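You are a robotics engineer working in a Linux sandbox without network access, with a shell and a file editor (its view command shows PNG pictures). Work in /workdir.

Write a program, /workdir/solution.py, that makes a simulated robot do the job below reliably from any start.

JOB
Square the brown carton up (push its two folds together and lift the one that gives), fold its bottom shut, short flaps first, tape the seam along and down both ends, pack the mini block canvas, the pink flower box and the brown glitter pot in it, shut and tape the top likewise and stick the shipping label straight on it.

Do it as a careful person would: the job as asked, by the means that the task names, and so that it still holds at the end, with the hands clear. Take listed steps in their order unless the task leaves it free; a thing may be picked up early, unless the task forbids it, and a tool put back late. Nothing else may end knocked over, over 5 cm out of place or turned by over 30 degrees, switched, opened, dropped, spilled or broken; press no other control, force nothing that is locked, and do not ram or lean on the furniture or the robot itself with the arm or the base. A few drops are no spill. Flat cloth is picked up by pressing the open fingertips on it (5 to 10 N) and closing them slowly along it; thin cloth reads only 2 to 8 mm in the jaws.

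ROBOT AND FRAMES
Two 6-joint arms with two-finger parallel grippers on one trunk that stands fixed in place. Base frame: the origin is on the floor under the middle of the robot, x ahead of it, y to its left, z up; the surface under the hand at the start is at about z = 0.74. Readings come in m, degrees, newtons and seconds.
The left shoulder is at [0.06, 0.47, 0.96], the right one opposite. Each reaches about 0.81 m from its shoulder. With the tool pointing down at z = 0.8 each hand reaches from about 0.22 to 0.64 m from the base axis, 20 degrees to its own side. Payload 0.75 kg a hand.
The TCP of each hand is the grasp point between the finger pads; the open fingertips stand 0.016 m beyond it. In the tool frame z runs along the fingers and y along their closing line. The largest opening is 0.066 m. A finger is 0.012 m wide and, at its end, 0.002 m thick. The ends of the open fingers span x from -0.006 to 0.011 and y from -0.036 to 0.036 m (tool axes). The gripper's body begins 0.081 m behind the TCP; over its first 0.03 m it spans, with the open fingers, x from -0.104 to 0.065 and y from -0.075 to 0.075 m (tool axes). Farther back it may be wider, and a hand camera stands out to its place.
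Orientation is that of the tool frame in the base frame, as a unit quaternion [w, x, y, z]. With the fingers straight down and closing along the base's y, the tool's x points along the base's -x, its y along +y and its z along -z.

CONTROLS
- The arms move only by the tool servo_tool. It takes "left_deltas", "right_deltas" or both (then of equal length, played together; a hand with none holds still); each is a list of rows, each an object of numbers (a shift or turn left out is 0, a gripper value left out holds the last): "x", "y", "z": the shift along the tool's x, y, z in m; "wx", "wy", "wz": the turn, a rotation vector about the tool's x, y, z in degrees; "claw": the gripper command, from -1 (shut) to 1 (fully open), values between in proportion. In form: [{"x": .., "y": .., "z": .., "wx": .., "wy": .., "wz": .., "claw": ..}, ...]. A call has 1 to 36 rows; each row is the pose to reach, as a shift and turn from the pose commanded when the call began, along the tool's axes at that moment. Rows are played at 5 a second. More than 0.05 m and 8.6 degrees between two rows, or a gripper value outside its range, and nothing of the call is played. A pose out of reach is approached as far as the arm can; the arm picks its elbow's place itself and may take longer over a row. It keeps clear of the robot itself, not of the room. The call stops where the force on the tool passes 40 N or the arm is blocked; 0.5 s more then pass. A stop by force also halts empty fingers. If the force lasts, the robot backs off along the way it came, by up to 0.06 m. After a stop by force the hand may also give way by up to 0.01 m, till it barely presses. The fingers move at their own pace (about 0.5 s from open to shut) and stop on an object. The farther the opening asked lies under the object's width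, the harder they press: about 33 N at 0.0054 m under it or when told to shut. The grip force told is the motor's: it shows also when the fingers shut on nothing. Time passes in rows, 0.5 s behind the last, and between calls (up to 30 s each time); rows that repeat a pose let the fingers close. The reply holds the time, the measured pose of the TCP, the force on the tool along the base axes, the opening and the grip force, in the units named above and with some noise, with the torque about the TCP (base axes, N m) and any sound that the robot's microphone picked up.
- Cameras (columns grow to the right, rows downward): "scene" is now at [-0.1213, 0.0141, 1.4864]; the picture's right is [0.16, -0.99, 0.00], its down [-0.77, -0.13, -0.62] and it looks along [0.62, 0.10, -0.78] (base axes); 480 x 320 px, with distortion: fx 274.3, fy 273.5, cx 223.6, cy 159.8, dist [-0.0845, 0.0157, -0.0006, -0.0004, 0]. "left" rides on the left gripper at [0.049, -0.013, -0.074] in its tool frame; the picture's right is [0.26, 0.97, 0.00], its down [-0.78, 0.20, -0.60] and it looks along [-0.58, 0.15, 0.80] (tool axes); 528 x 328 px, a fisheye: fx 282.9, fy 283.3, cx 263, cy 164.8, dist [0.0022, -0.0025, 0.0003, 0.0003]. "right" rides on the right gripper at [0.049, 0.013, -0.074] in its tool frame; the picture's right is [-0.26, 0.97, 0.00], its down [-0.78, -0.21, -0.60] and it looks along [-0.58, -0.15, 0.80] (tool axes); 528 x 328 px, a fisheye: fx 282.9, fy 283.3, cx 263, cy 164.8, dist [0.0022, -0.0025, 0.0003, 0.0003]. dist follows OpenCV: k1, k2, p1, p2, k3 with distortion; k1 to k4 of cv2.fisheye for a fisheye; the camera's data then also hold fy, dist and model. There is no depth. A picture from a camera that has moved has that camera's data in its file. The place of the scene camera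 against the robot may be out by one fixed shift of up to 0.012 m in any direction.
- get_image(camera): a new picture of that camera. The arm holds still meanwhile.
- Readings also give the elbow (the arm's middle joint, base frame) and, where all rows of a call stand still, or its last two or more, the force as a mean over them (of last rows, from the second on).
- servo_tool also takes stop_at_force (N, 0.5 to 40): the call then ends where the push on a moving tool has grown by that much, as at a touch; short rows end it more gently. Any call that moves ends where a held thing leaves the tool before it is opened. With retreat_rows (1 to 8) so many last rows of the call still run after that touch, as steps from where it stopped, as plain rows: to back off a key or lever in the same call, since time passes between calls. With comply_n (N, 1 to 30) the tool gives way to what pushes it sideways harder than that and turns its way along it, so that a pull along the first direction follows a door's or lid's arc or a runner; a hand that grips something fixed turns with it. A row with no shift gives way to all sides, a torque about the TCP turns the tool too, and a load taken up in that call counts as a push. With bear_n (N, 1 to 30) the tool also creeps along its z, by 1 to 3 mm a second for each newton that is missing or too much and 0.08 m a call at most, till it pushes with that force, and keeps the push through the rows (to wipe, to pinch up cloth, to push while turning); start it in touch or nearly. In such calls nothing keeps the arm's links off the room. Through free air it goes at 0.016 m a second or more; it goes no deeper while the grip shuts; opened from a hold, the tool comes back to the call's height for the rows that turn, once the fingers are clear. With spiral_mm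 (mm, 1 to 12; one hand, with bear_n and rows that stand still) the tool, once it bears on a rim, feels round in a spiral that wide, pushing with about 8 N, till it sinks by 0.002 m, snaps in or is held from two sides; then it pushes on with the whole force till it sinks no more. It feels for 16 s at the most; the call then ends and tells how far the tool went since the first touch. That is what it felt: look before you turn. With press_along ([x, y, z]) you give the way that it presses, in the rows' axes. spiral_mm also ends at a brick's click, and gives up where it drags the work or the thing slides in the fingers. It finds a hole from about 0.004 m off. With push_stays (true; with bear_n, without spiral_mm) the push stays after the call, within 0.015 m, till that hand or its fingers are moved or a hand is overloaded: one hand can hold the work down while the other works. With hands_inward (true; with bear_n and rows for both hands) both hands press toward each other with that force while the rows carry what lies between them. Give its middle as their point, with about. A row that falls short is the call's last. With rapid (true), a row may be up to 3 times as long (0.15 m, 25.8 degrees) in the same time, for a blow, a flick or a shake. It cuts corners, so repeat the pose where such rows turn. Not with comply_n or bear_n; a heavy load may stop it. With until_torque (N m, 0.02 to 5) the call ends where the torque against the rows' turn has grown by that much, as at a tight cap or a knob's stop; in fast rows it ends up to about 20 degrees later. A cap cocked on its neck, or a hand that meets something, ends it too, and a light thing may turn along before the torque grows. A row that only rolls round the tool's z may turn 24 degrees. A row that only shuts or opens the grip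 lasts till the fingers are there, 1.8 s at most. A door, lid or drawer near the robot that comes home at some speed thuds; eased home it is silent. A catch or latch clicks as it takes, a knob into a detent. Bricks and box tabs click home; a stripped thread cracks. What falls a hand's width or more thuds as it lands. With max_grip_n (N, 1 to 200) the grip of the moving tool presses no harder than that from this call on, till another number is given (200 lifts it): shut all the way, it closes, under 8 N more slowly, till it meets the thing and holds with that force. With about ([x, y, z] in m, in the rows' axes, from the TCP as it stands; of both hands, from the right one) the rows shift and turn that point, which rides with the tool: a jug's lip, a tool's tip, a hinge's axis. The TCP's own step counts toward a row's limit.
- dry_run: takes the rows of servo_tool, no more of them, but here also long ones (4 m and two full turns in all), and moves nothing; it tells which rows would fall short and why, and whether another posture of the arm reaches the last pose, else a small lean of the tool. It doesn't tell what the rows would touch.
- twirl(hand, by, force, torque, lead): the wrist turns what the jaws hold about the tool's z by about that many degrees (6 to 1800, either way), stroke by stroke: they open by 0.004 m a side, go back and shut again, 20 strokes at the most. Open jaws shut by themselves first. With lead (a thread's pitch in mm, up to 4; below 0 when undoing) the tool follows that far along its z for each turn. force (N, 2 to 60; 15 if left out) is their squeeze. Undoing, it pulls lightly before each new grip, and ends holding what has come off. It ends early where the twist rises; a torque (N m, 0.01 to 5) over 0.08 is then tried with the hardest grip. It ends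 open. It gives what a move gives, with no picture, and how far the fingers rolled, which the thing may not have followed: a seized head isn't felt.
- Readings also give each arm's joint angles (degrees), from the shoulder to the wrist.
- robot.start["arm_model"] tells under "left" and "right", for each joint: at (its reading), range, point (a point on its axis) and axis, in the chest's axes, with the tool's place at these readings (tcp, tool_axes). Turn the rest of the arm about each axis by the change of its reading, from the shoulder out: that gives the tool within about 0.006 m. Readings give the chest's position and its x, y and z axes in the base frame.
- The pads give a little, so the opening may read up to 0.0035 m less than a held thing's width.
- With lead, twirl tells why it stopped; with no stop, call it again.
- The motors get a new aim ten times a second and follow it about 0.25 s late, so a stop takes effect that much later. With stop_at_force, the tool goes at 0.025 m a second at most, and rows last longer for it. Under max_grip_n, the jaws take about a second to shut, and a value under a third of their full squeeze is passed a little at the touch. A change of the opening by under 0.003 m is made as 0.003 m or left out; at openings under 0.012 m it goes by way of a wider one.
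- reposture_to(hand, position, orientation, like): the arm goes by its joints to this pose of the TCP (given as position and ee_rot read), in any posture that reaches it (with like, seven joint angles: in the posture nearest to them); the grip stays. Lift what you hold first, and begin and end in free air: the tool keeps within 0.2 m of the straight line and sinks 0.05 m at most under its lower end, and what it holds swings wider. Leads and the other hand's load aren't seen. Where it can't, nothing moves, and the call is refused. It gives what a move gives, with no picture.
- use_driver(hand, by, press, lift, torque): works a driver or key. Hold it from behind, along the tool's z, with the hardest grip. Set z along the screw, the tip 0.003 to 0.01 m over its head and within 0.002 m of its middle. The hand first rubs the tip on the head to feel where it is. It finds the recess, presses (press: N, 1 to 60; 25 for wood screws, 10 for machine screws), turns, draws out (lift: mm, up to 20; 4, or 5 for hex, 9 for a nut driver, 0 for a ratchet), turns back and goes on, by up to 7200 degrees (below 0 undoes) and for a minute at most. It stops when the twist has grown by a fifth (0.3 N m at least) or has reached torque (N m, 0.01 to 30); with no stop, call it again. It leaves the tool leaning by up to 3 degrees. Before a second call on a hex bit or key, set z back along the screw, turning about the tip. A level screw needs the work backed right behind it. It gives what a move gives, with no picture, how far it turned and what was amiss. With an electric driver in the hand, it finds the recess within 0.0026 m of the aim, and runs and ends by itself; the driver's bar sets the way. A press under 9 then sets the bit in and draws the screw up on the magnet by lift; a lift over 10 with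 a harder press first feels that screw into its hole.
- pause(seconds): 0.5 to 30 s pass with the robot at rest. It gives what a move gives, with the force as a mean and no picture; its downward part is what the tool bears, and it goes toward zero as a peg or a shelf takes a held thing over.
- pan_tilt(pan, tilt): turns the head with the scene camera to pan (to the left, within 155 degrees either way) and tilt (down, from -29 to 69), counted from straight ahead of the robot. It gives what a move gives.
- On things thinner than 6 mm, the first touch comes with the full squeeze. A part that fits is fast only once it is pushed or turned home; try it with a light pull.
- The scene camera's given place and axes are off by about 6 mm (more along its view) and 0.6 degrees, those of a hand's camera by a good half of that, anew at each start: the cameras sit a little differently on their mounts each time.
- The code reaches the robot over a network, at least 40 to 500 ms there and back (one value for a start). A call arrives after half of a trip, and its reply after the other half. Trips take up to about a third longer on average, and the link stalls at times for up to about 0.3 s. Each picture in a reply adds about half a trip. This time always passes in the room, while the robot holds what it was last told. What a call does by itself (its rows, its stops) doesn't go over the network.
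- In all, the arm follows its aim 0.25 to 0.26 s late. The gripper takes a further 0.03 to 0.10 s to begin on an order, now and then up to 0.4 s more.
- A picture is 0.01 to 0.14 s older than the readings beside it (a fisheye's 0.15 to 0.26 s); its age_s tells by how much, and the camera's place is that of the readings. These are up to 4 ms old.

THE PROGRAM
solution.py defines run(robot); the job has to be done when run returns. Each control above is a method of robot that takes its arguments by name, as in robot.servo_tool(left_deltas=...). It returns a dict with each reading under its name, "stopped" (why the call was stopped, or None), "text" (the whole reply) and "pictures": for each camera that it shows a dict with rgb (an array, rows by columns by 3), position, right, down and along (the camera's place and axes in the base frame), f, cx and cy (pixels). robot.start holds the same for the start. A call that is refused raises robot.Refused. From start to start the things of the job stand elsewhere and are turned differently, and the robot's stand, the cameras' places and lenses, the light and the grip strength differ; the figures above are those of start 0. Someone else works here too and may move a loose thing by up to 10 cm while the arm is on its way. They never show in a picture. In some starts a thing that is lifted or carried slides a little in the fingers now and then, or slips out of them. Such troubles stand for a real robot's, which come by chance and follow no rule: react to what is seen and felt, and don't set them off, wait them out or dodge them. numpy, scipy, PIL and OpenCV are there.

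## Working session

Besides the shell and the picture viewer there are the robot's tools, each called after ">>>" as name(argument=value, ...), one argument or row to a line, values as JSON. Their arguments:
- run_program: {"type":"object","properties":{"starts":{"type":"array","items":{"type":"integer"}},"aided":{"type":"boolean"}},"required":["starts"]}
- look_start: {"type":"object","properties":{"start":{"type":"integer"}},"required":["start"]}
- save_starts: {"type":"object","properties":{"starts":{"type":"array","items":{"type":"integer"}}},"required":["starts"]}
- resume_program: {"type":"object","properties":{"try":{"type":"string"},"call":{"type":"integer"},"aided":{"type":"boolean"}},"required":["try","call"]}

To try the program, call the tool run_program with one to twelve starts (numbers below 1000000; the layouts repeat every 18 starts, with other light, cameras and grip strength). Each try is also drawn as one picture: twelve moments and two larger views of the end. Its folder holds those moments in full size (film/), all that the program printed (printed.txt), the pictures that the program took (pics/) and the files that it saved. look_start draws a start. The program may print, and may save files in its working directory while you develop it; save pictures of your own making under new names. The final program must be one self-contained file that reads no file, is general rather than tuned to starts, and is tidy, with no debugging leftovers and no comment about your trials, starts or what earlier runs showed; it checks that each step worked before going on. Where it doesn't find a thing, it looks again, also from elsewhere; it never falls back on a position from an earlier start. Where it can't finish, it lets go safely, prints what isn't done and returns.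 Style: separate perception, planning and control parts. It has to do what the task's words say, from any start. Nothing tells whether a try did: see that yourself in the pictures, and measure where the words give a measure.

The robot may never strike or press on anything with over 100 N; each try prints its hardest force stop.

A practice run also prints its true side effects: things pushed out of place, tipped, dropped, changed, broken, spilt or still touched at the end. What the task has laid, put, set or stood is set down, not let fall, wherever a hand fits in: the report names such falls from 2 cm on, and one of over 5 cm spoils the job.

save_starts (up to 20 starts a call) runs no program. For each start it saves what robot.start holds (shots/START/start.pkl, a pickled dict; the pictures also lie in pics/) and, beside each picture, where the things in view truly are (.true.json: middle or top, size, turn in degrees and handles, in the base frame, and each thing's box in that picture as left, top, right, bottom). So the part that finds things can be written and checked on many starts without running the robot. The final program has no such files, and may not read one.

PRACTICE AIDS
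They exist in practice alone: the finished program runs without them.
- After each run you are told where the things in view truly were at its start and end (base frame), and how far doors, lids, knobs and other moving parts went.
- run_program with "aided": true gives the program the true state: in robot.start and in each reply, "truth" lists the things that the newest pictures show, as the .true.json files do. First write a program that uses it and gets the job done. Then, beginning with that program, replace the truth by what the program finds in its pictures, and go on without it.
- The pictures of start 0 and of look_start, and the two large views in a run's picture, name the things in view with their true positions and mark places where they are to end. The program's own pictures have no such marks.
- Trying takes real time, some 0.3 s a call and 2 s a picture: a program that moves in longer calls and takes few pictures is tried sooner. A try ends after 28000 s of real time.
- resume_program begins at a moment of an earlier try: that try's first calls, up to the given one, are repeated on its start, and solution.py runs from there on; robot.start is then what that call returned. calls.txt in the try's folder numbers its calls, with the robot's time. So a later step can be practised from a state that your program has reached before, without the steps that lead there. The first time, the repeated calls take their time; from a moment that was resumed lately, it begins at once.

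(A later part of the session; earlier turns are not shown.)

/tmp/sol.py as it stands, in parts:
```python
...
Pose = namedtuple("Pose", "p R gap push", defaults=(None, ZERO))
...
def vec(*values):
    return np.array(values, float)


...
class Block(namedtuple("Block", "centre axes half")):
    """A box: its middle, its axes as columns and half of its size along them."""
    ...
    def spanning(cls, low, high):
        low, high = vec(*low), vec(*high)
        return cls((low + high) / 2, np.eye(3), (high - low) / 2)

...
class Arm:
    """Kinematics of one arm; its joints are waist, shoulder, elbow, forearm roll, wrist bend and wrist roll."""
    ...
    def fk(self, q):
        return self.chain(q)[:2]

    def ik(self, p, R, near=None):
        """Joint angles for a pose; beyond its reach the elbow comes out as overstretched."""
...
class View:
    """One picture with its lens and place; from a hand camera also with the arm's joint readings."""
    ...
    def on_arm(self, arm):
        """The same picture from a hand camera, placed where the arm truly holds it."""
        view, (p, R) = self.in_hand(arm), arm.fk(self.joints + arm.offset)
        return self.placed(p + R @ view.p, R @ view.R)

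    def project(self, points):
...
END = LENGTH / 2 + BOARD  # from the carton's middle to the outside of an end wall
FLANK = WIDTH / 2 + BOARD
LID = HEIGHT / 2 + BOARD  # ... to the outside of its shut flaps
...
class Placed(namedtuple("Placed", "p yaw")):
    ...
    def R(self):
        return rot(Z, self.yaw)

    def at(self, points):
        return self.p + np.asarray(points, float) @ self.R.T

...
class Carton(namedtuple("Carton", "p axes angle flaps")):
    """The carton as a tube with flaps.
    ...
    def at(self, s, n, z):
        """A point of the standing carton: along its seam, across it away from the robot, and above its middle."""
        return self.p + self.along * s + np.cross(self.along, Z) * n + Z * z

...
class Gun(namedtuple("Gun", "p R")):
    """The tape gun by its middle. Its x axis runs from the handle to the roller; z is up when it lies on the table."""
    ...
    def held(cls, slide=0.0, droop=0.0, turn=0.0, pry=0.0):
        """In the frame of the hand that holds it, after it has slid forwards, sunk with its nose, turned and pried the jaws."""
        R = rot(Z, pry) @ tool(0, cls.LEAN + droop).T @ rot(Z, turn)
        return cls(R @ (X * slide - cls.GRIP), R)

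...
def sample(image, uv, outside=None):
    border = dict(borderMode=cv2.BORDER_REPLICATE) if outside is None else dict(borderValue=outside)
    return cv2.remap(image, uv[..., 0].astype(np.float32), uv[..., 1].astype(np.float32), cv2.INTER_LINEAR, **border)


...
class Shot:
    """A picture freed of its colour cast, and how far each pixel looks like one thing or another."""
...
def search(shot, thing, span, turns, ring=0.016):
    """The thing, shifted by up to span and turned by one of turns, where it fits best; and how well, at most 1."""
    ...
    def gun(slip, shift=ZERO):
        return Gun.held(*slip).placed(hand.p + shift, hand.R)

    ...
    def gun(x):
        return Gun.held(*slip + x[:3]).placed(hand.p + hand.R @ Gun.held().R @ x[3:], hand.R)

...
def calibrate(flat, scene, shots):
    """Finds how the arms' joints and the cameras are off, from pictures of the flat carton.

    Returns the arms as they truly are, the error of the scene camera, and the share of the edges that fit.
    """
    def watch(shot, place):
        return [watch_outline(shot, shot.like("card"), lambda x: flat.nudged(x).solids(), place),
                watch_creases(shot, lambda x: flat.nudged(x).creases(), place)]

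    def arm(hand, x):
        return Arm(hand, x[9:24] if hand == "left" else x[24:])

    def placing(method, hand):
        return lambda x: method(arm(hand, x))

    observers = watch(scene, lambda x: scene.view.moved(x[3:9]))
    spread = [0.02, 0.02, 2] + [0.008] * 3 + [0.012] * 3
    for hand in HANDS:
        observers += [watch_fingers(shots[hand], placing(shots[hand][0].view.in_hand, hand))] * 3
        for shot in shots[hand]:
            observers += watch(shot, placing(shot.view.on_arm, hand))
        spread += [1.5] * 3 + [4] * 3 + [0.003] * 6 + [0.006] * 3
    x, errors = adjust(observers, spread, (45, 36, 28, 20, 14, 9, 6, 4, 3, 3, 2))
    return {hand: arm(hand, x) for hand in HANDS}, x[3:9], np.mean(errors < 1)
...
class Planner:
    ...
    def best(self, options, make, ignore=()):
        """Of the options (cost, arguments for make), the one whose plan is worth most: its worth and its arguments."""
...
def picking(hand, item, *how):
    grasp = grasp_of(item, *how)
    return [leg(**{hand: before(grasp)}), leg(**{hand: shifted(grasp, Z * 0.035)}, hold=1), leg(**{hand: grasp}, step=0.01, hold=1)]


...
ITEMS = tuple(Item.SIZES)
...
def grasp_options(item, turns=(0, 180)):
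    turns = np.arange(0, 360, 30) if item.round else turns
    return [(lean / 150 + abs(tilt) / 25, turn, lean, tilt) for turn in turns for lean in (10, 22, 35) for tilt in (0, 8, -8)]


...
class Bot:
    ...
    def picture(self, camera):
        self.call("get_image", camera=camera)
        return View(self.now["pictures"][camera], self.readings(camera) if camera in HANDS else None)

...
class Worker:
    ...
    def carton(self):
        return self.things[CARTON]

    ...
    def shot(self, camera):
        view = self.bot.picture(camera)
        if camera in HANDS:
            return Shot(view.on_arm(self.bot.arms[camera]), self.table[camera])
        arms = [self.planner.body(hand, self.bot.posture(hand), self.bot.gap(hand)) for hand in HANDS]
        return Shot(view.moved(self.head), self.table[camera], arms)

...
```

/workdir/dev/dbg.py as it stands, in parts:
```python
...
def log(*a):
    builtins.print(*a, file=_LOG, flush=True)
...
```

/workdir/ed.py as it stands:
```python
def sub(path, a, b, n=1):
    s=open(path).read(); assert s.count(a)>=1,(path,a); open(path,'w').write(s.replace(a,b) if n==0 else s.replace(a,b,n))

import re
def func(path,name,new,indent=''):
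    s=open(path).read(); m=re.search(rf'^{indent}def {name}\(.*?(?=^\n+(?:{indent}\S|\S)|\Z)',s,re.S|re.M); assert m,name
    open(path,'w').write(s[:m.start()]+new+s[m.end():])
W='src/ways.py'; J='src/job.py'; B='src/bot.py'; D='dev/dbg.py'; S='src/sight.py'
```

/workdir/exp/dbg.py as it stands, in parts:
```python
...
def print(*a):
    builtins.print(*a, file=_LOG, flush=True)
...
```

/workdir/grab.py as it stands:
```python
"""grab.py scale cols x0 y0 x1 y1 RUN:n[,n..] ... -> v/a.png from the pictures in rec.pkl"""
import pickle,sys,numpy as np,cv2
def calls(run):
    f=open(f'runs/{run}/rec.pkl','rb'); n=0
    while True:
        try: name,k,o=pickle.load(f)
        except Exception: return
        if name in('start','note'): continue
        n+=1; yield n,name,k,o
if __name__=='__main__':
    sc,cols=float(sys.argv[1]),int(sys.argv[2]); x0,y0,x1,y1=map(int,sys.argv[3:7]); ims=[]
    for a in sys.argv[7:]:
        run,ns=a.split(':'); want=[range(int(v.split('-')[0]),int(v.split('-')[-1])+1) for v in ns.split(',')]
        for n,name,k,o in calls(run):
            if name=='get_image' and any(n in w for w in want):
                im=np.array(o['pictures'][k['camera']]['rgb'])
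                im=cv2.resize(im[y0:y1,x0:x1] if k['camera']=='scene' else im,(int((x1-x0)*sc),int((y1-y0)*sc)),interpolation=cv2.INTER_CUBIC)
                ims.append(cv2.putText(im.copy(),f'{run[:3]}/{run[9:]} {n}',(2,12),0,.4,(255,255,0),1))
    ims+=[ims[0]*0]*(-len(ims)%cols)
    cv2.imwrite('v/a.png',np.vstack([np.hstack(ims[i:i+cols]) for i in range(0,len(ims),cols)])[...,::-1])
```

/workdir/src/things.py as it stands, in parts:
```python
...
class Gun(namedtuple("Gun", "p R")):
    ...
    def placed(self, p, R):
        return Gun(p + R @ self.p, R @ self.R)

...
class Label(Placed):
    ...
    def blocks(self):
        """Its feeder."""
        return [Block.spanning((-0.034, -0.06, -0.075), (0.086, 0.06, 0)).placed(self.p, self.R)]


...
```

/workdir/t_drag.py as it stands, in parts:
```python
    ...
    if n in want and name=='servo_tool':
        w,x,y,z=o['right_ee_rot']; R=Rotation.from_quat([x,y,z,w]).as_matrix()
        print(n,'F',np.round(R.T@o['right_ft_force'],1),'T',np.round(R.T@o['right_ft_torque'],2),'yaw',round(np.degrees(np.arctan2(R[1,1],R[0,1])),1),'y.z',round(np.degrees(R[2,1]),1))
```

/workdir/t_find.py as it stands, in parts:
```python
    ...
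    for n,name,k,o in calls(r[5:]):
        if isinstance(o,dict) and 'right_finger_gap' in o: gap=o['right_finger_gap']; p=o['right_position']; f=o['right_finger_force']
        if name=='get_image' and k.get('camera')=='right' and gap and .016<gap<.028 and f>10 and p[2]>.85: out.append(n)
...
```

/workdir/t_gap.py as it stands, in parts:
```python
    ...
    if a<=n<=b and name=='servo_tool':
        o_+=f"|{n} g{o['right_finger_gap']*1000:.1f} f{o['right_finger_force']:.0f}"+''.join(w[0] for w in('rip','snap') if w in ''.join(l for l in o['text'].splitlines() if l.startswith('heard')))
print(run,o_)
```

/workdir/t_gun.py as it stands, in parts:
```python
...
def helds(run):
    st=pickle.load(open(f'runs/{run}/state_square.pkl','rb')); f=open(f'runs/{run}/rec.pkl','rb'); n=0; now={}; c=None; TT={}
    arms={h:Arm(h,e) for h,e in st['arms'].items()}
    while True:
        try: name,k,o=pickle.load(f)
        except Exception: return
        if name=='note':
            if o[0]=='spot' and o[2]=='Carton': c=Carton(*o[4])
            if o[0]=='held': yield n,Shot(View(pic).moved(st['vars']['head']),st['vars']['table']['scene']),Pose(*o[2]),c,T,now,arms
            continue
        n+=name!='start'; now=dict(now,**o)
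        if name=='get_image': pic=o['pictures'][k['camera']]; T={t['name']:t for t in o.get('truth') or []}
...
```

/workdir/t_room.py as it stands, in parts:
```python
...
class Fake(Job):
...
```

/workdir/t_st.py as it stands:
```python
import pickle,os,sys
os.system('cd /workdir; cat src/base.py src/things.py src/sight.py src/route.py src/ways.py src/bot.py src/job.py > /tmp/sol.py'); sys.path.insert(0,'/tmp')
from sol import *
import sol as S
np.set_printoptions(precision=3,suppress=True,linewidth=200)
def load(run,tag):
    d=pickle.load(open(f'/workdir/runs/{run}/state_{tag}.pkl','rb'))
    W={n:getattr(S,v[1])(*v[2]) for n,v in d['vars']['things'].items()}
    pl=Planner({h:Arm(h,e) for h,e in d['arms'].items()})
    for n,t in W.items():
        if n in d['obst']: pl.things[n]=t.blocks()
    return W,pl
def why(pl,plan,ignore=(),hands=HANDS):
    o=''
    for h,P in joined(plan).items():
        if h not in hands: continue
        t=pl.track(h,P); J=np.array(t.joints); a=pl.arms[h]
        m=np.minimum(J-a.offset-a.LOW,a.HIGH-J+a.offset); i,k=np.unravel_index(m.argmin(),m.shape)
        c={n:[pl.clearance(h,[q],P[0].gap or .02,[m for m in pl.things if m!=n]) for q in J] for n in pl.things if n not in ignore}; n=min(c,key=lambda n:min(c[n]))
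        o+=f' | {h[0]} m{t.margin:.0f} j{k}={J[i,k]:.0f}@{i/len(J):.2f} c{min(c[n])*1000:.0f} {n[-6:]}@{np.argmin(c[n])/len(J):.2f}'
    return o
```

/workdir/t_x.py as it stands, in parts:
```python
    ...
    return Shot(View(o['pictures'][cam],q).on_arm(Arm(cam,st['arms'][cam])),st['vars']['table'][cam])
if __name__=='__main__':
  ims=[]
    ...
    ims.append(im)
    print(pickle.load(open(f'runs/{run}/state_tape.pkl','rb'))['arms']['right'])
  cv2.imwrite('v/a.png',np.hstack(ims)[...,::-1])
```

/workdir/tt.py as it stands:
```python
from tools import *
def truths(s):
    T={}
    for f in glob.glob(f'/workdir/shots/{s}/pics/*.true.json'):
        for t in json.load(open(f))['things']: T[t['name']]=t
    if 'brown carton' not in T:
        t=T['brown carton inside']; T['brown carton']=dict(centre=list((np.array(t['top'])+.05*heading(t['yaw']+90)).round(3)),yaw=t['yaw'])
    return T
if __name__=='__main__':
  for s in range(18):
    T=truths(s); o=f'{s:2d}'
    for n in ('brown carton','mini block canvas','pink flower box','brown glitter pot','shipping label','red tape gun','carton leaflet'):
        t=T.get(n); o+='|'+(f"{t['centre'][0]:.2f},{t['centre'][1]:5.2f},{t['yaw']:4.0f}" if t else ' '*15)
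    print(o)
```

View /workdir/v/a.png

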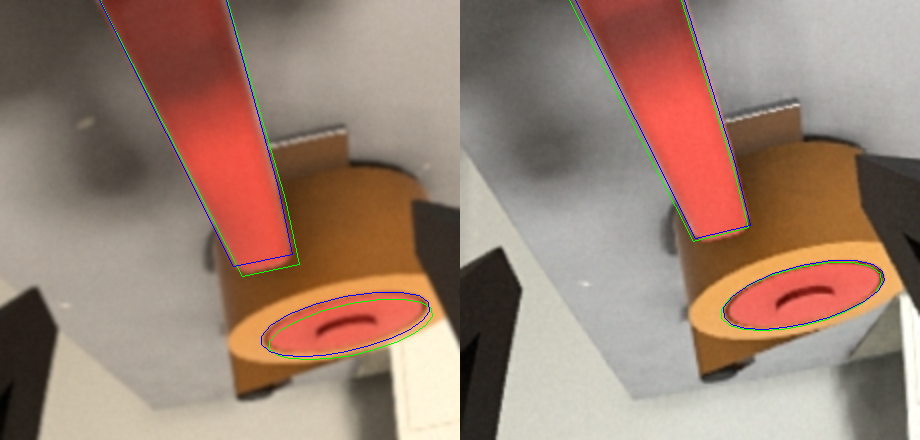

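```bash
cd /workdir && python3 - <<'E'
from ed import *
sub('src/things.py','''        """Its feeder."""
        return [Block.spanning((-0.034, -0.06, -0.075), (0.086, 0.06, 0)).placed(self.p, self.R)]''','''        """Its feeder, and its end that stands off that."""
        return [Block.spanning(low, high).placed(self.p, self.R)
                for low, high in (((-0.034, -0.06, -0.075), (0.086, 0.06, 0)), ((-0.057, -0.038, -0.012), (0, 0.038, 0)))]''')
E
cat t_room.py
```

```text
import tt,time,sys
from t_mask import *
GUNS={0:(.53,-.47,0),2:(.535,-.43,2),3:(.42,-.56,9),4:(.514,-.611,10),5:(.45,-.487,15),6:(.472,-.401,4),7:(.476,-.485,6),8:(.477,-.476,7),9:(.468,-.511,8)}
class Fake(Job):
    def __init__(s,k):
        s.planner=Planner({h:Arm(h) for h in HANDS}); s.things={}; T=tt.truths(k); t=T['brown carton']; s.o=''
        s.note(CARTON,Flat(at_height(np.array(t['centre'])+.08*heading(t['yaw']),TABLE),t['yaw']+180))
        g=T.get('red tape gun'); g=(*g['centre'][:2],g['yaw']) if g else GUNS.get(k,(.48,t['centre'][1]-.41,8)); s.note(GUN,Gun.lying(vec(*g[:2],0),g[2]))
        for n in ITEMS: s.note(n,Item(at_height(T[n]['centre'],TABLE),T[n]['yaw']+90,n))
        l=T.get('shipping label'); 
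        if l: s.note(LABEL,Label(vec(*l['centre']),l['yaw']+90))
    def find(s,n,*a,**k): return s.things[n]
    def move_item(s,h,n,places):
        v,(g,*how)=moving(s.planner,h,s.things[n],places); s.note(n,g); s.o+=f' {n[-3:]}>{g.p[0]*100:.0f},{g.p[1]*100:.0f}'+(f'({v:.1f})' if v<.5 else '')
    def drag_carton(s,g):
        v=max(s.planner.worth(dragging(s.carton,g,12,{"left":a,"right":a-.23}),(CARTON,"table")) for a in (.13,.155)); s.note(CARTON,g); s.o+=f' D{g.p[0]*100:.0f},{g.p[1]*100:.0f},{g.yaw}'+(f'({v:.1f})' if v<.5 else '')
for k in map(int,sys.argv[1:]):
    j=Fake(k); t0=time.time()
    try: j.make_room()
    except Trouble as e: j.o+=str(e)
    v,a=j.planner.best([(abs(sp)*3+i/10,sp,SQUARING_GOAL+by) for sp in (0,.02,-.02,.035,-.035) for i,by in enumerate((ZERO,Y*.015,-X*.015))],lambda *h:squaring(j.carton,*h),('table',CARTON))
    print(k,j.o,f'sq{v:.1f} {time.time()-t0:.0f}s',flush=True)
```

```bash
cd /workdir && sed -i 's/^for k in map(int,sys.argv\[1:\]):/for k in map(int,sys.argv[1:]) if __name__=="__main__" else ():/' t_room.py && cat > t_pick.py <<'E'
from t_room import *
for k in range(18):
    j=Fake(k); o=''
    for n in ITEMS:
        it=j.things[n]; v,how=j.planner.best(grasp_options(it),lambda *h:picking('left',it,*h),(n,))
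        if v<.5: o+=f' {n[-6:]} {v:.1f} {how}'+why(j.planner,picking('left',it,*how),(n,))
    if o: print(k,o,flush=True)
E
python3 t_pick.py; cat > t_seam.py <<'E'
from t_st import *
import cv2
def seams(run):
    st=pickle.load(open(f'runs/{run}/state_tape.pkl','rb')); arm=Arm('right',st['arms']['right']); f=open(f'runs/{run}/rec.pkl','rb'); now={}; pend=None
    while True:
        try: name,k,o=pickle.load(f)
        except Exception: return
        if name=='note':
            if o[0]=='seam': pend=o[1:]
            if o[0]=='tp' and pend:
                q=vec(*now['right_joint angles'])[[0,1,3,4,5,6]]; w,x,y,z=now['right_ee_rot']; q=Arm('right').ik(vec(*now['right_position']),Rotation.from_quat([x,y,z,w]).as_matrix(),q)
                yield dict(place=pend[0],carton=Carton(*pend[1]),slip=pend[2],drift=pend[3],pry=pend[4] if len(pend)>4 else 0,true=o[3],hand=Pose(*arm.fk(q+arm.offset)),gap=now['right_finger_gap'],shot=Shot(View(pic,q).on_arm(arm),st['vars']['table']['right']),run=run); pend=None
        else:
            now.update(o)
            if name=='get_image' and k['camera']=='right': pic=o['pictures']['right']
if __name__=='__main__':
    ims=[]
    for run in sys.argv[1:]:
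        run,a,b=run.split(':')
        for d in list(seams(run))[int(a):int(b)]:
            im=cv2.resize(np.array(d['shot'].view.rgb)[208:,100:370],None,fx=1.3,fy=1.3,interpolation=cv2.INTER_CUBIC)
            ims.append(cv2.putText(im,f"{run[9:]} s{d['place'][0]*1e3:.0f} n{d['true'][1]*1e3:.0f}",(2,150),0,.45,(255,255,0),1))
    ims+=[ims[0]*0]*(-len(ims)%4)
    cv2.imwrite('v/a.png',np.vstack([np.hstack(ims[i:i+4]) for i in range(0,len(ims),4)])[...,::-1])
E
python3 t_seam.py 110_start17:2:6 110_start8:1:5 110_start12:0:12
```

```text
Traceback (most recent call last):
  File "/workdir/t_pick.py", line 6, in <module>
    if v<.5: o+=f' {n[-6:]} {v:.1f} {how}'+why(j.planner,picking('left',it,*how),(n,))
                                           ^^^
NameError: name 'why' is not defined
```

View /workdir/v/a.png

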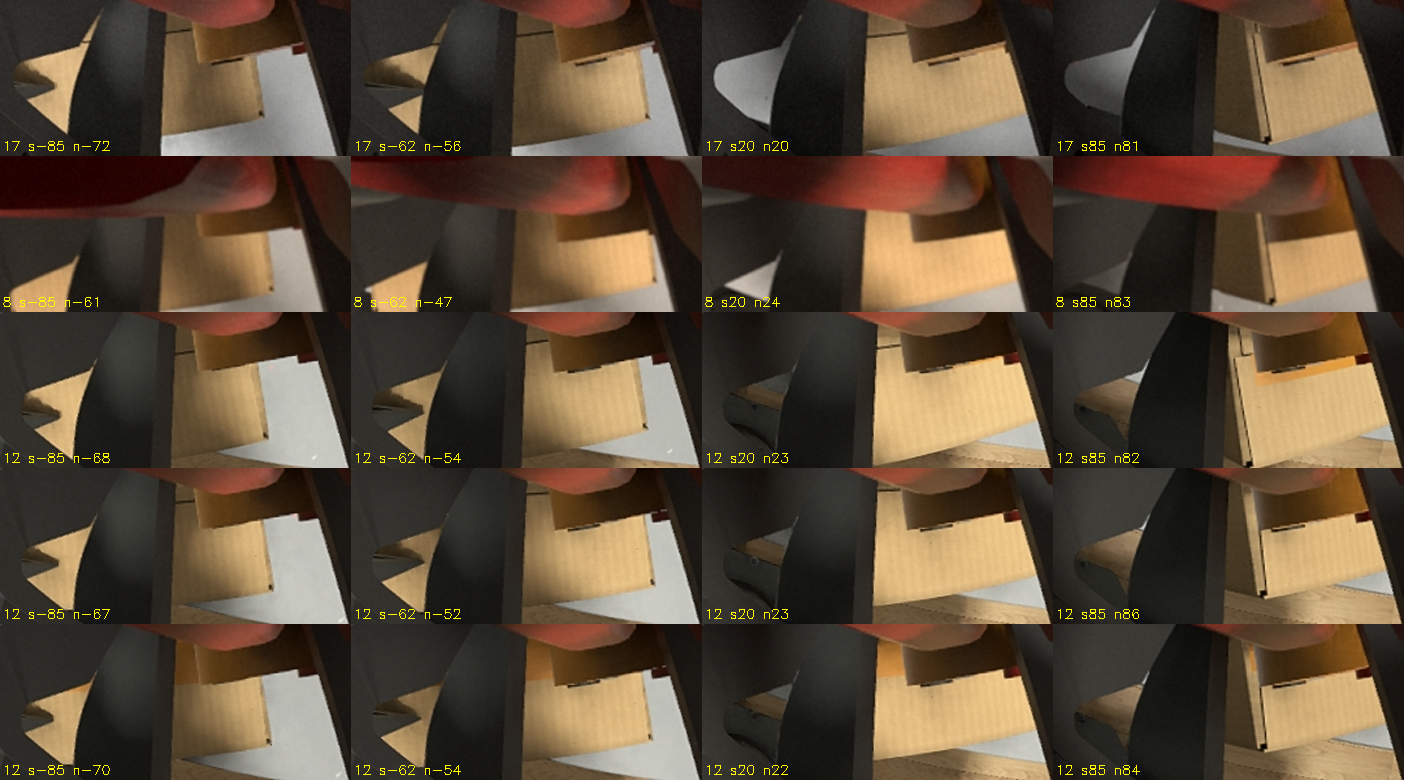

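```bash
cd /workdir && python3 - <<'E'
from ed import *
func(S,'roller_drift','''def sharpest_edge(shot, line, direction, offsets, sign):
    """At which of the offsets from a line of points the picture gets lighter (sign 1) or changes at all (0) most sharply."""
    colours = np.log(sample(shot.rgb, shot.view.project(line[:, None] + np.outer(offsets, direction)), 0) + 20)
    change = colours[:, 4:] - colours[:, :-4]
    change = change.mean(2) if sign else np.linalg.norm(change, axis=2) + 2 * np.abs(change[..., 0] - change[..., 2])
    first = (change > np.minimum(0.25, 0.6 * change.max(1))[:, None]).argmax(1)
    near = np.abs(np.arange(change.shape[1]) - first[:, None] - 2) < 4
    return np.median(offsets[2:-2][(change * near).argmax(1)])


def roller_drift(shot, carton, gun):
    """How much farther from the robot than reckoned the gun's roller is, by the picture of the hand that holds it.

    Between the fingers that shows the near rim of the tape roll and the near edge of the lid or the end wall.
    """
    across, roller = np.cross(carton.along, Z), gun.at(Gun.ROLLER) - carton.p
    if roller[2] > LID:
        edge = [carton.at(min(roller @ carton.along, END - 0.02) + by, -FLANK, LID) for by in np.linspace(-0.015, 0.015, 9)]
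    else:
        edge = [carton.at(END, -FLANK, np.clip(roller[2], 0, LID - 0.025) + by) for by in np.linspace(-0.015, 0.015, 9)]
    rim = gun.at(np.linspace((0.036, -0.036, 0.025), (0.036, -0.016, 0.025), 9))
    return (sharpest_edge(shot, np.array(edge), -across, np.arange(-0.03, 0.035, 0.001), 0),
            sharpest_edge(shot, rim, gun.R[:, 2], np.arange(-0.007, 0.02, 0.0006), 1))
''')
E
sed -i '1i from t_st import why' t_pick.py; cat > t_seam2.py <<'E'
from t_seam import *
for run in sys.argv[1:]:
    o=''
    for d in seams(run):
        c=d['carton']; g=Gun.held(*d['slip'],d['pry']).placed(d['hand'].p,d['hand'].R); ac=np.cross(c.along,Z); m=(g.at(Gun.ROLLER)-c.p)@ac
        e,r=roller_drift(d['shot'],c,g)
        o+=('\n' if d['place'][0]==-.085 else '')+f" | true{d['true']@ac*1e3:3.0f} est{(m+e-1.6*r)*1e3:3.0f} (m{m*1e3:.0f} e{e*1e3:.0f} r{r*1e3:.0f})"
    print(run,o)
E
python3 t_seam2.py 110_start17 110_start8 110_start12 110_start13; python3 t_pick.py
```

```text
110_start17 
 | true 93 est  9 (m2 e-1 r-5) | true 40 est -2 (m-6 e-2 r-4)
 | true -5 est -5 (m-8 e-1 r-2) | true  0 est -1 (m-4 e0 r-2) | true  1 est  2 (m-4 e2 r-2) | true  1 est  2 (m-4 e3 r-2)
110_start8 
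 | true 16 est  9 (m2 e-2 r-6)
 | true  6 est  2 (m0 e-1 r-2) | true -6 est -7 (m-6 e0 r0) | true -5 est -7 (m-5 e0 r1) | true -8 est -7 (m-6 e1 r1)
 | true  1 est -8 (m-5 e-2 r1) | true-14 est-21 (m-15 e-1 r3) | true-15 est-20 (m-16 e0 r3) | true-17 est-19 (m-14 e0 r3)
110_start12 
 | true  8 est  6 (m1 e-2 r-4) | true  3 est -2 (m-2 e-2 r-2) | true  4 est  4 (m-2 e2 r-2) | true  7 est 12 (m-4 e12 r-2)
 | true -2 est -0 (m0 e-5 r-3) | true -7 est -4 (m-0 e-6 r-2) | true -3 est -5 (m0 e-9 r-2) | true -4 est -6 (m-1 e-10 r-3)
 | true -3 est -2 (m-2 e-4 r-3) | true -8 est -6 (m-2 e-6 r-2) | true -7 est -8 (m-2 e-8 r-2) | true -7 est -9 (m-3 e-10 r-3)
 | true -3 est  0 (m-1 e-4 r-3) | true-13 est-12 (m-8 e-5 r-1) | true-12 est-14 (m-9 e-8 r-2) | true-12 est-16 (m-8 e-10 r-2)
110_start13 
 | true  8 est  5 (m2 e-1 r-3) | true -1 est -2 (m-5 e0 r-2) | true -1 est -1 (m-5 e3 r-1) | true  3 est  3 (m-3 e4 r-1)
 | true -4 est -5 (m-5 e-4 r-3) | true -7 est -8 (m-6 e-3 r-0) | true -3 est -8 (m-5 e-3 r-0) | true -3 est -9 (m-6 e-4 r-1)
17  canvas -0.0 [180, 22, 0] | l m22 j1=48@0.86 c-1  label@0.86
```

```bash
cd /workdir && cat > t_tail.py <<'E'
import sys,re,numpy as np,cv2
from grab import calls
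ims=[]
for a in sys.argv[1:]:
    run,ks,hand=(a+':left').split(':')[:3]; n=0; ns=[]; c=0
    for l in open(f'runs/{run}/log.txt'):
        m=re.search(r'see n=(\d+)',l)
        if m: n=int(m[1])
        if ' tape [' in l:
            c+=1
            if c%3==1: ns.append(n)
    want=[ns[int(k)] for k in ks.split(',')]
    for n,name,k,o in calls(run):
        if name=='get_image' and k['camera']==hand and any(0<n-w<12 for w in want):
            ims.append(cv2.putText(cv2.resize(np.array(o['pictures'][hand]['rgb'])[10:190,170:350],None,fx=1.8,fy=1.8,interpolation=cv2.INTER_CUBIC),f'{run} {n}',(2,12),0,.4,(255,255,0),1))
ims+=[ims[0]*0]*(-len(ims)%4)
cv2.imwrite('v/a.png',np.vstack([np.hstack(ims[i:i+4]) for i in range(0,len(ims),4)])[...,::-1])
E
python3 t_tail.py 110_start12:0,1,2 110_start13:0
```

```text
(no output)
```

View /workdir/v/a.png

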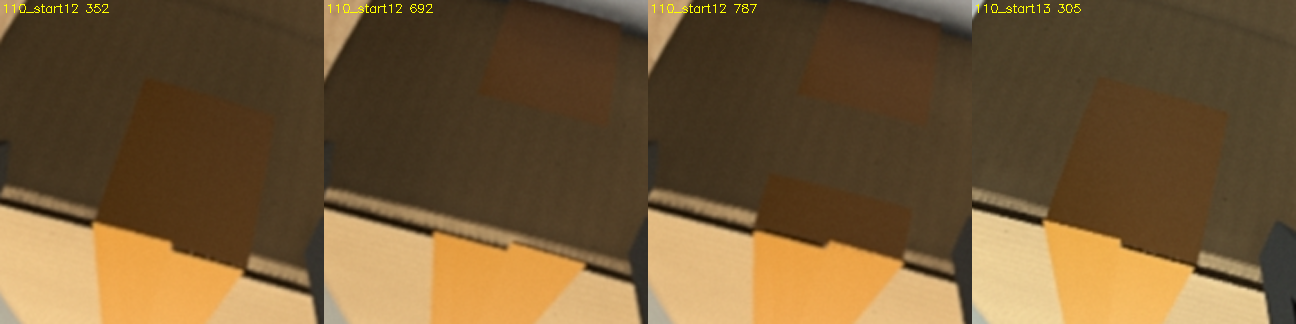

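```bash
cd /workdir && ls && wc -l src/*.py dev/*.py
```

```text
__pycache__
all.sh
an1.py
an2.py
an3.py
an4.py
an5.py
an6.py
build.sh
calib_design.py
calls.py
data.py
dev
e.py
ed.py
exp
fe.py
fitc.py
fitj.py
grab.py
last.sh
lay.py
lg.sh
log.txt
mk.sh
mont.py
old
pics
r3.py
r4.py
r5.py
r6.py
reach.py
reach2.py
res.sh
res2.sh
runs
sh.sh
sheet.py
shots
show.sh
sim.py
solution.py
src
start0
t.sh
t_arms.py
t_cal.py
t_cal2.py
t_cal3.py
t_cal4.py
t_cal5.py
t_dim.py
t_drag.py
t_find.py
t_fing.py
t_flap.py
t_gap.py
t_gun.py
t_gun2.py
t_gun3.py
t_gun4.py
t_hh.py
t_hug.py
t_in.py
t_lead.py
t_lead2.py
t_lt.py
t_lw.py
t_m2.py
t_map.py
t_mask.py
t_ov.py
t_pick.py
t_plan.py
t_plan2.py
t_plan3.py
t_plan4.py
t_plan5.py
t_rec.py
t_room.py
t_room2.py
t_seam.py
t_seam2.py
t_see.py
t_see2.py
t_see3.py
t_shot.py
t_st.py
t_tail.py
t_x.py
t_x2.py
tl.sh
tools.py
tt.py
v
   263 src/base.py
   193 src/bot.py
   662 src/job.py
   162 src/route.py
   352 src/sight.py
   271 src/things.py
   475 src/ways.py
     1 dev/_state.py
     3 dev/_x.py
    32 dev/collect.py
   156 dev/dbg.py
     3 dev/x.py
     3 dev/x2.py
  2576 total
```

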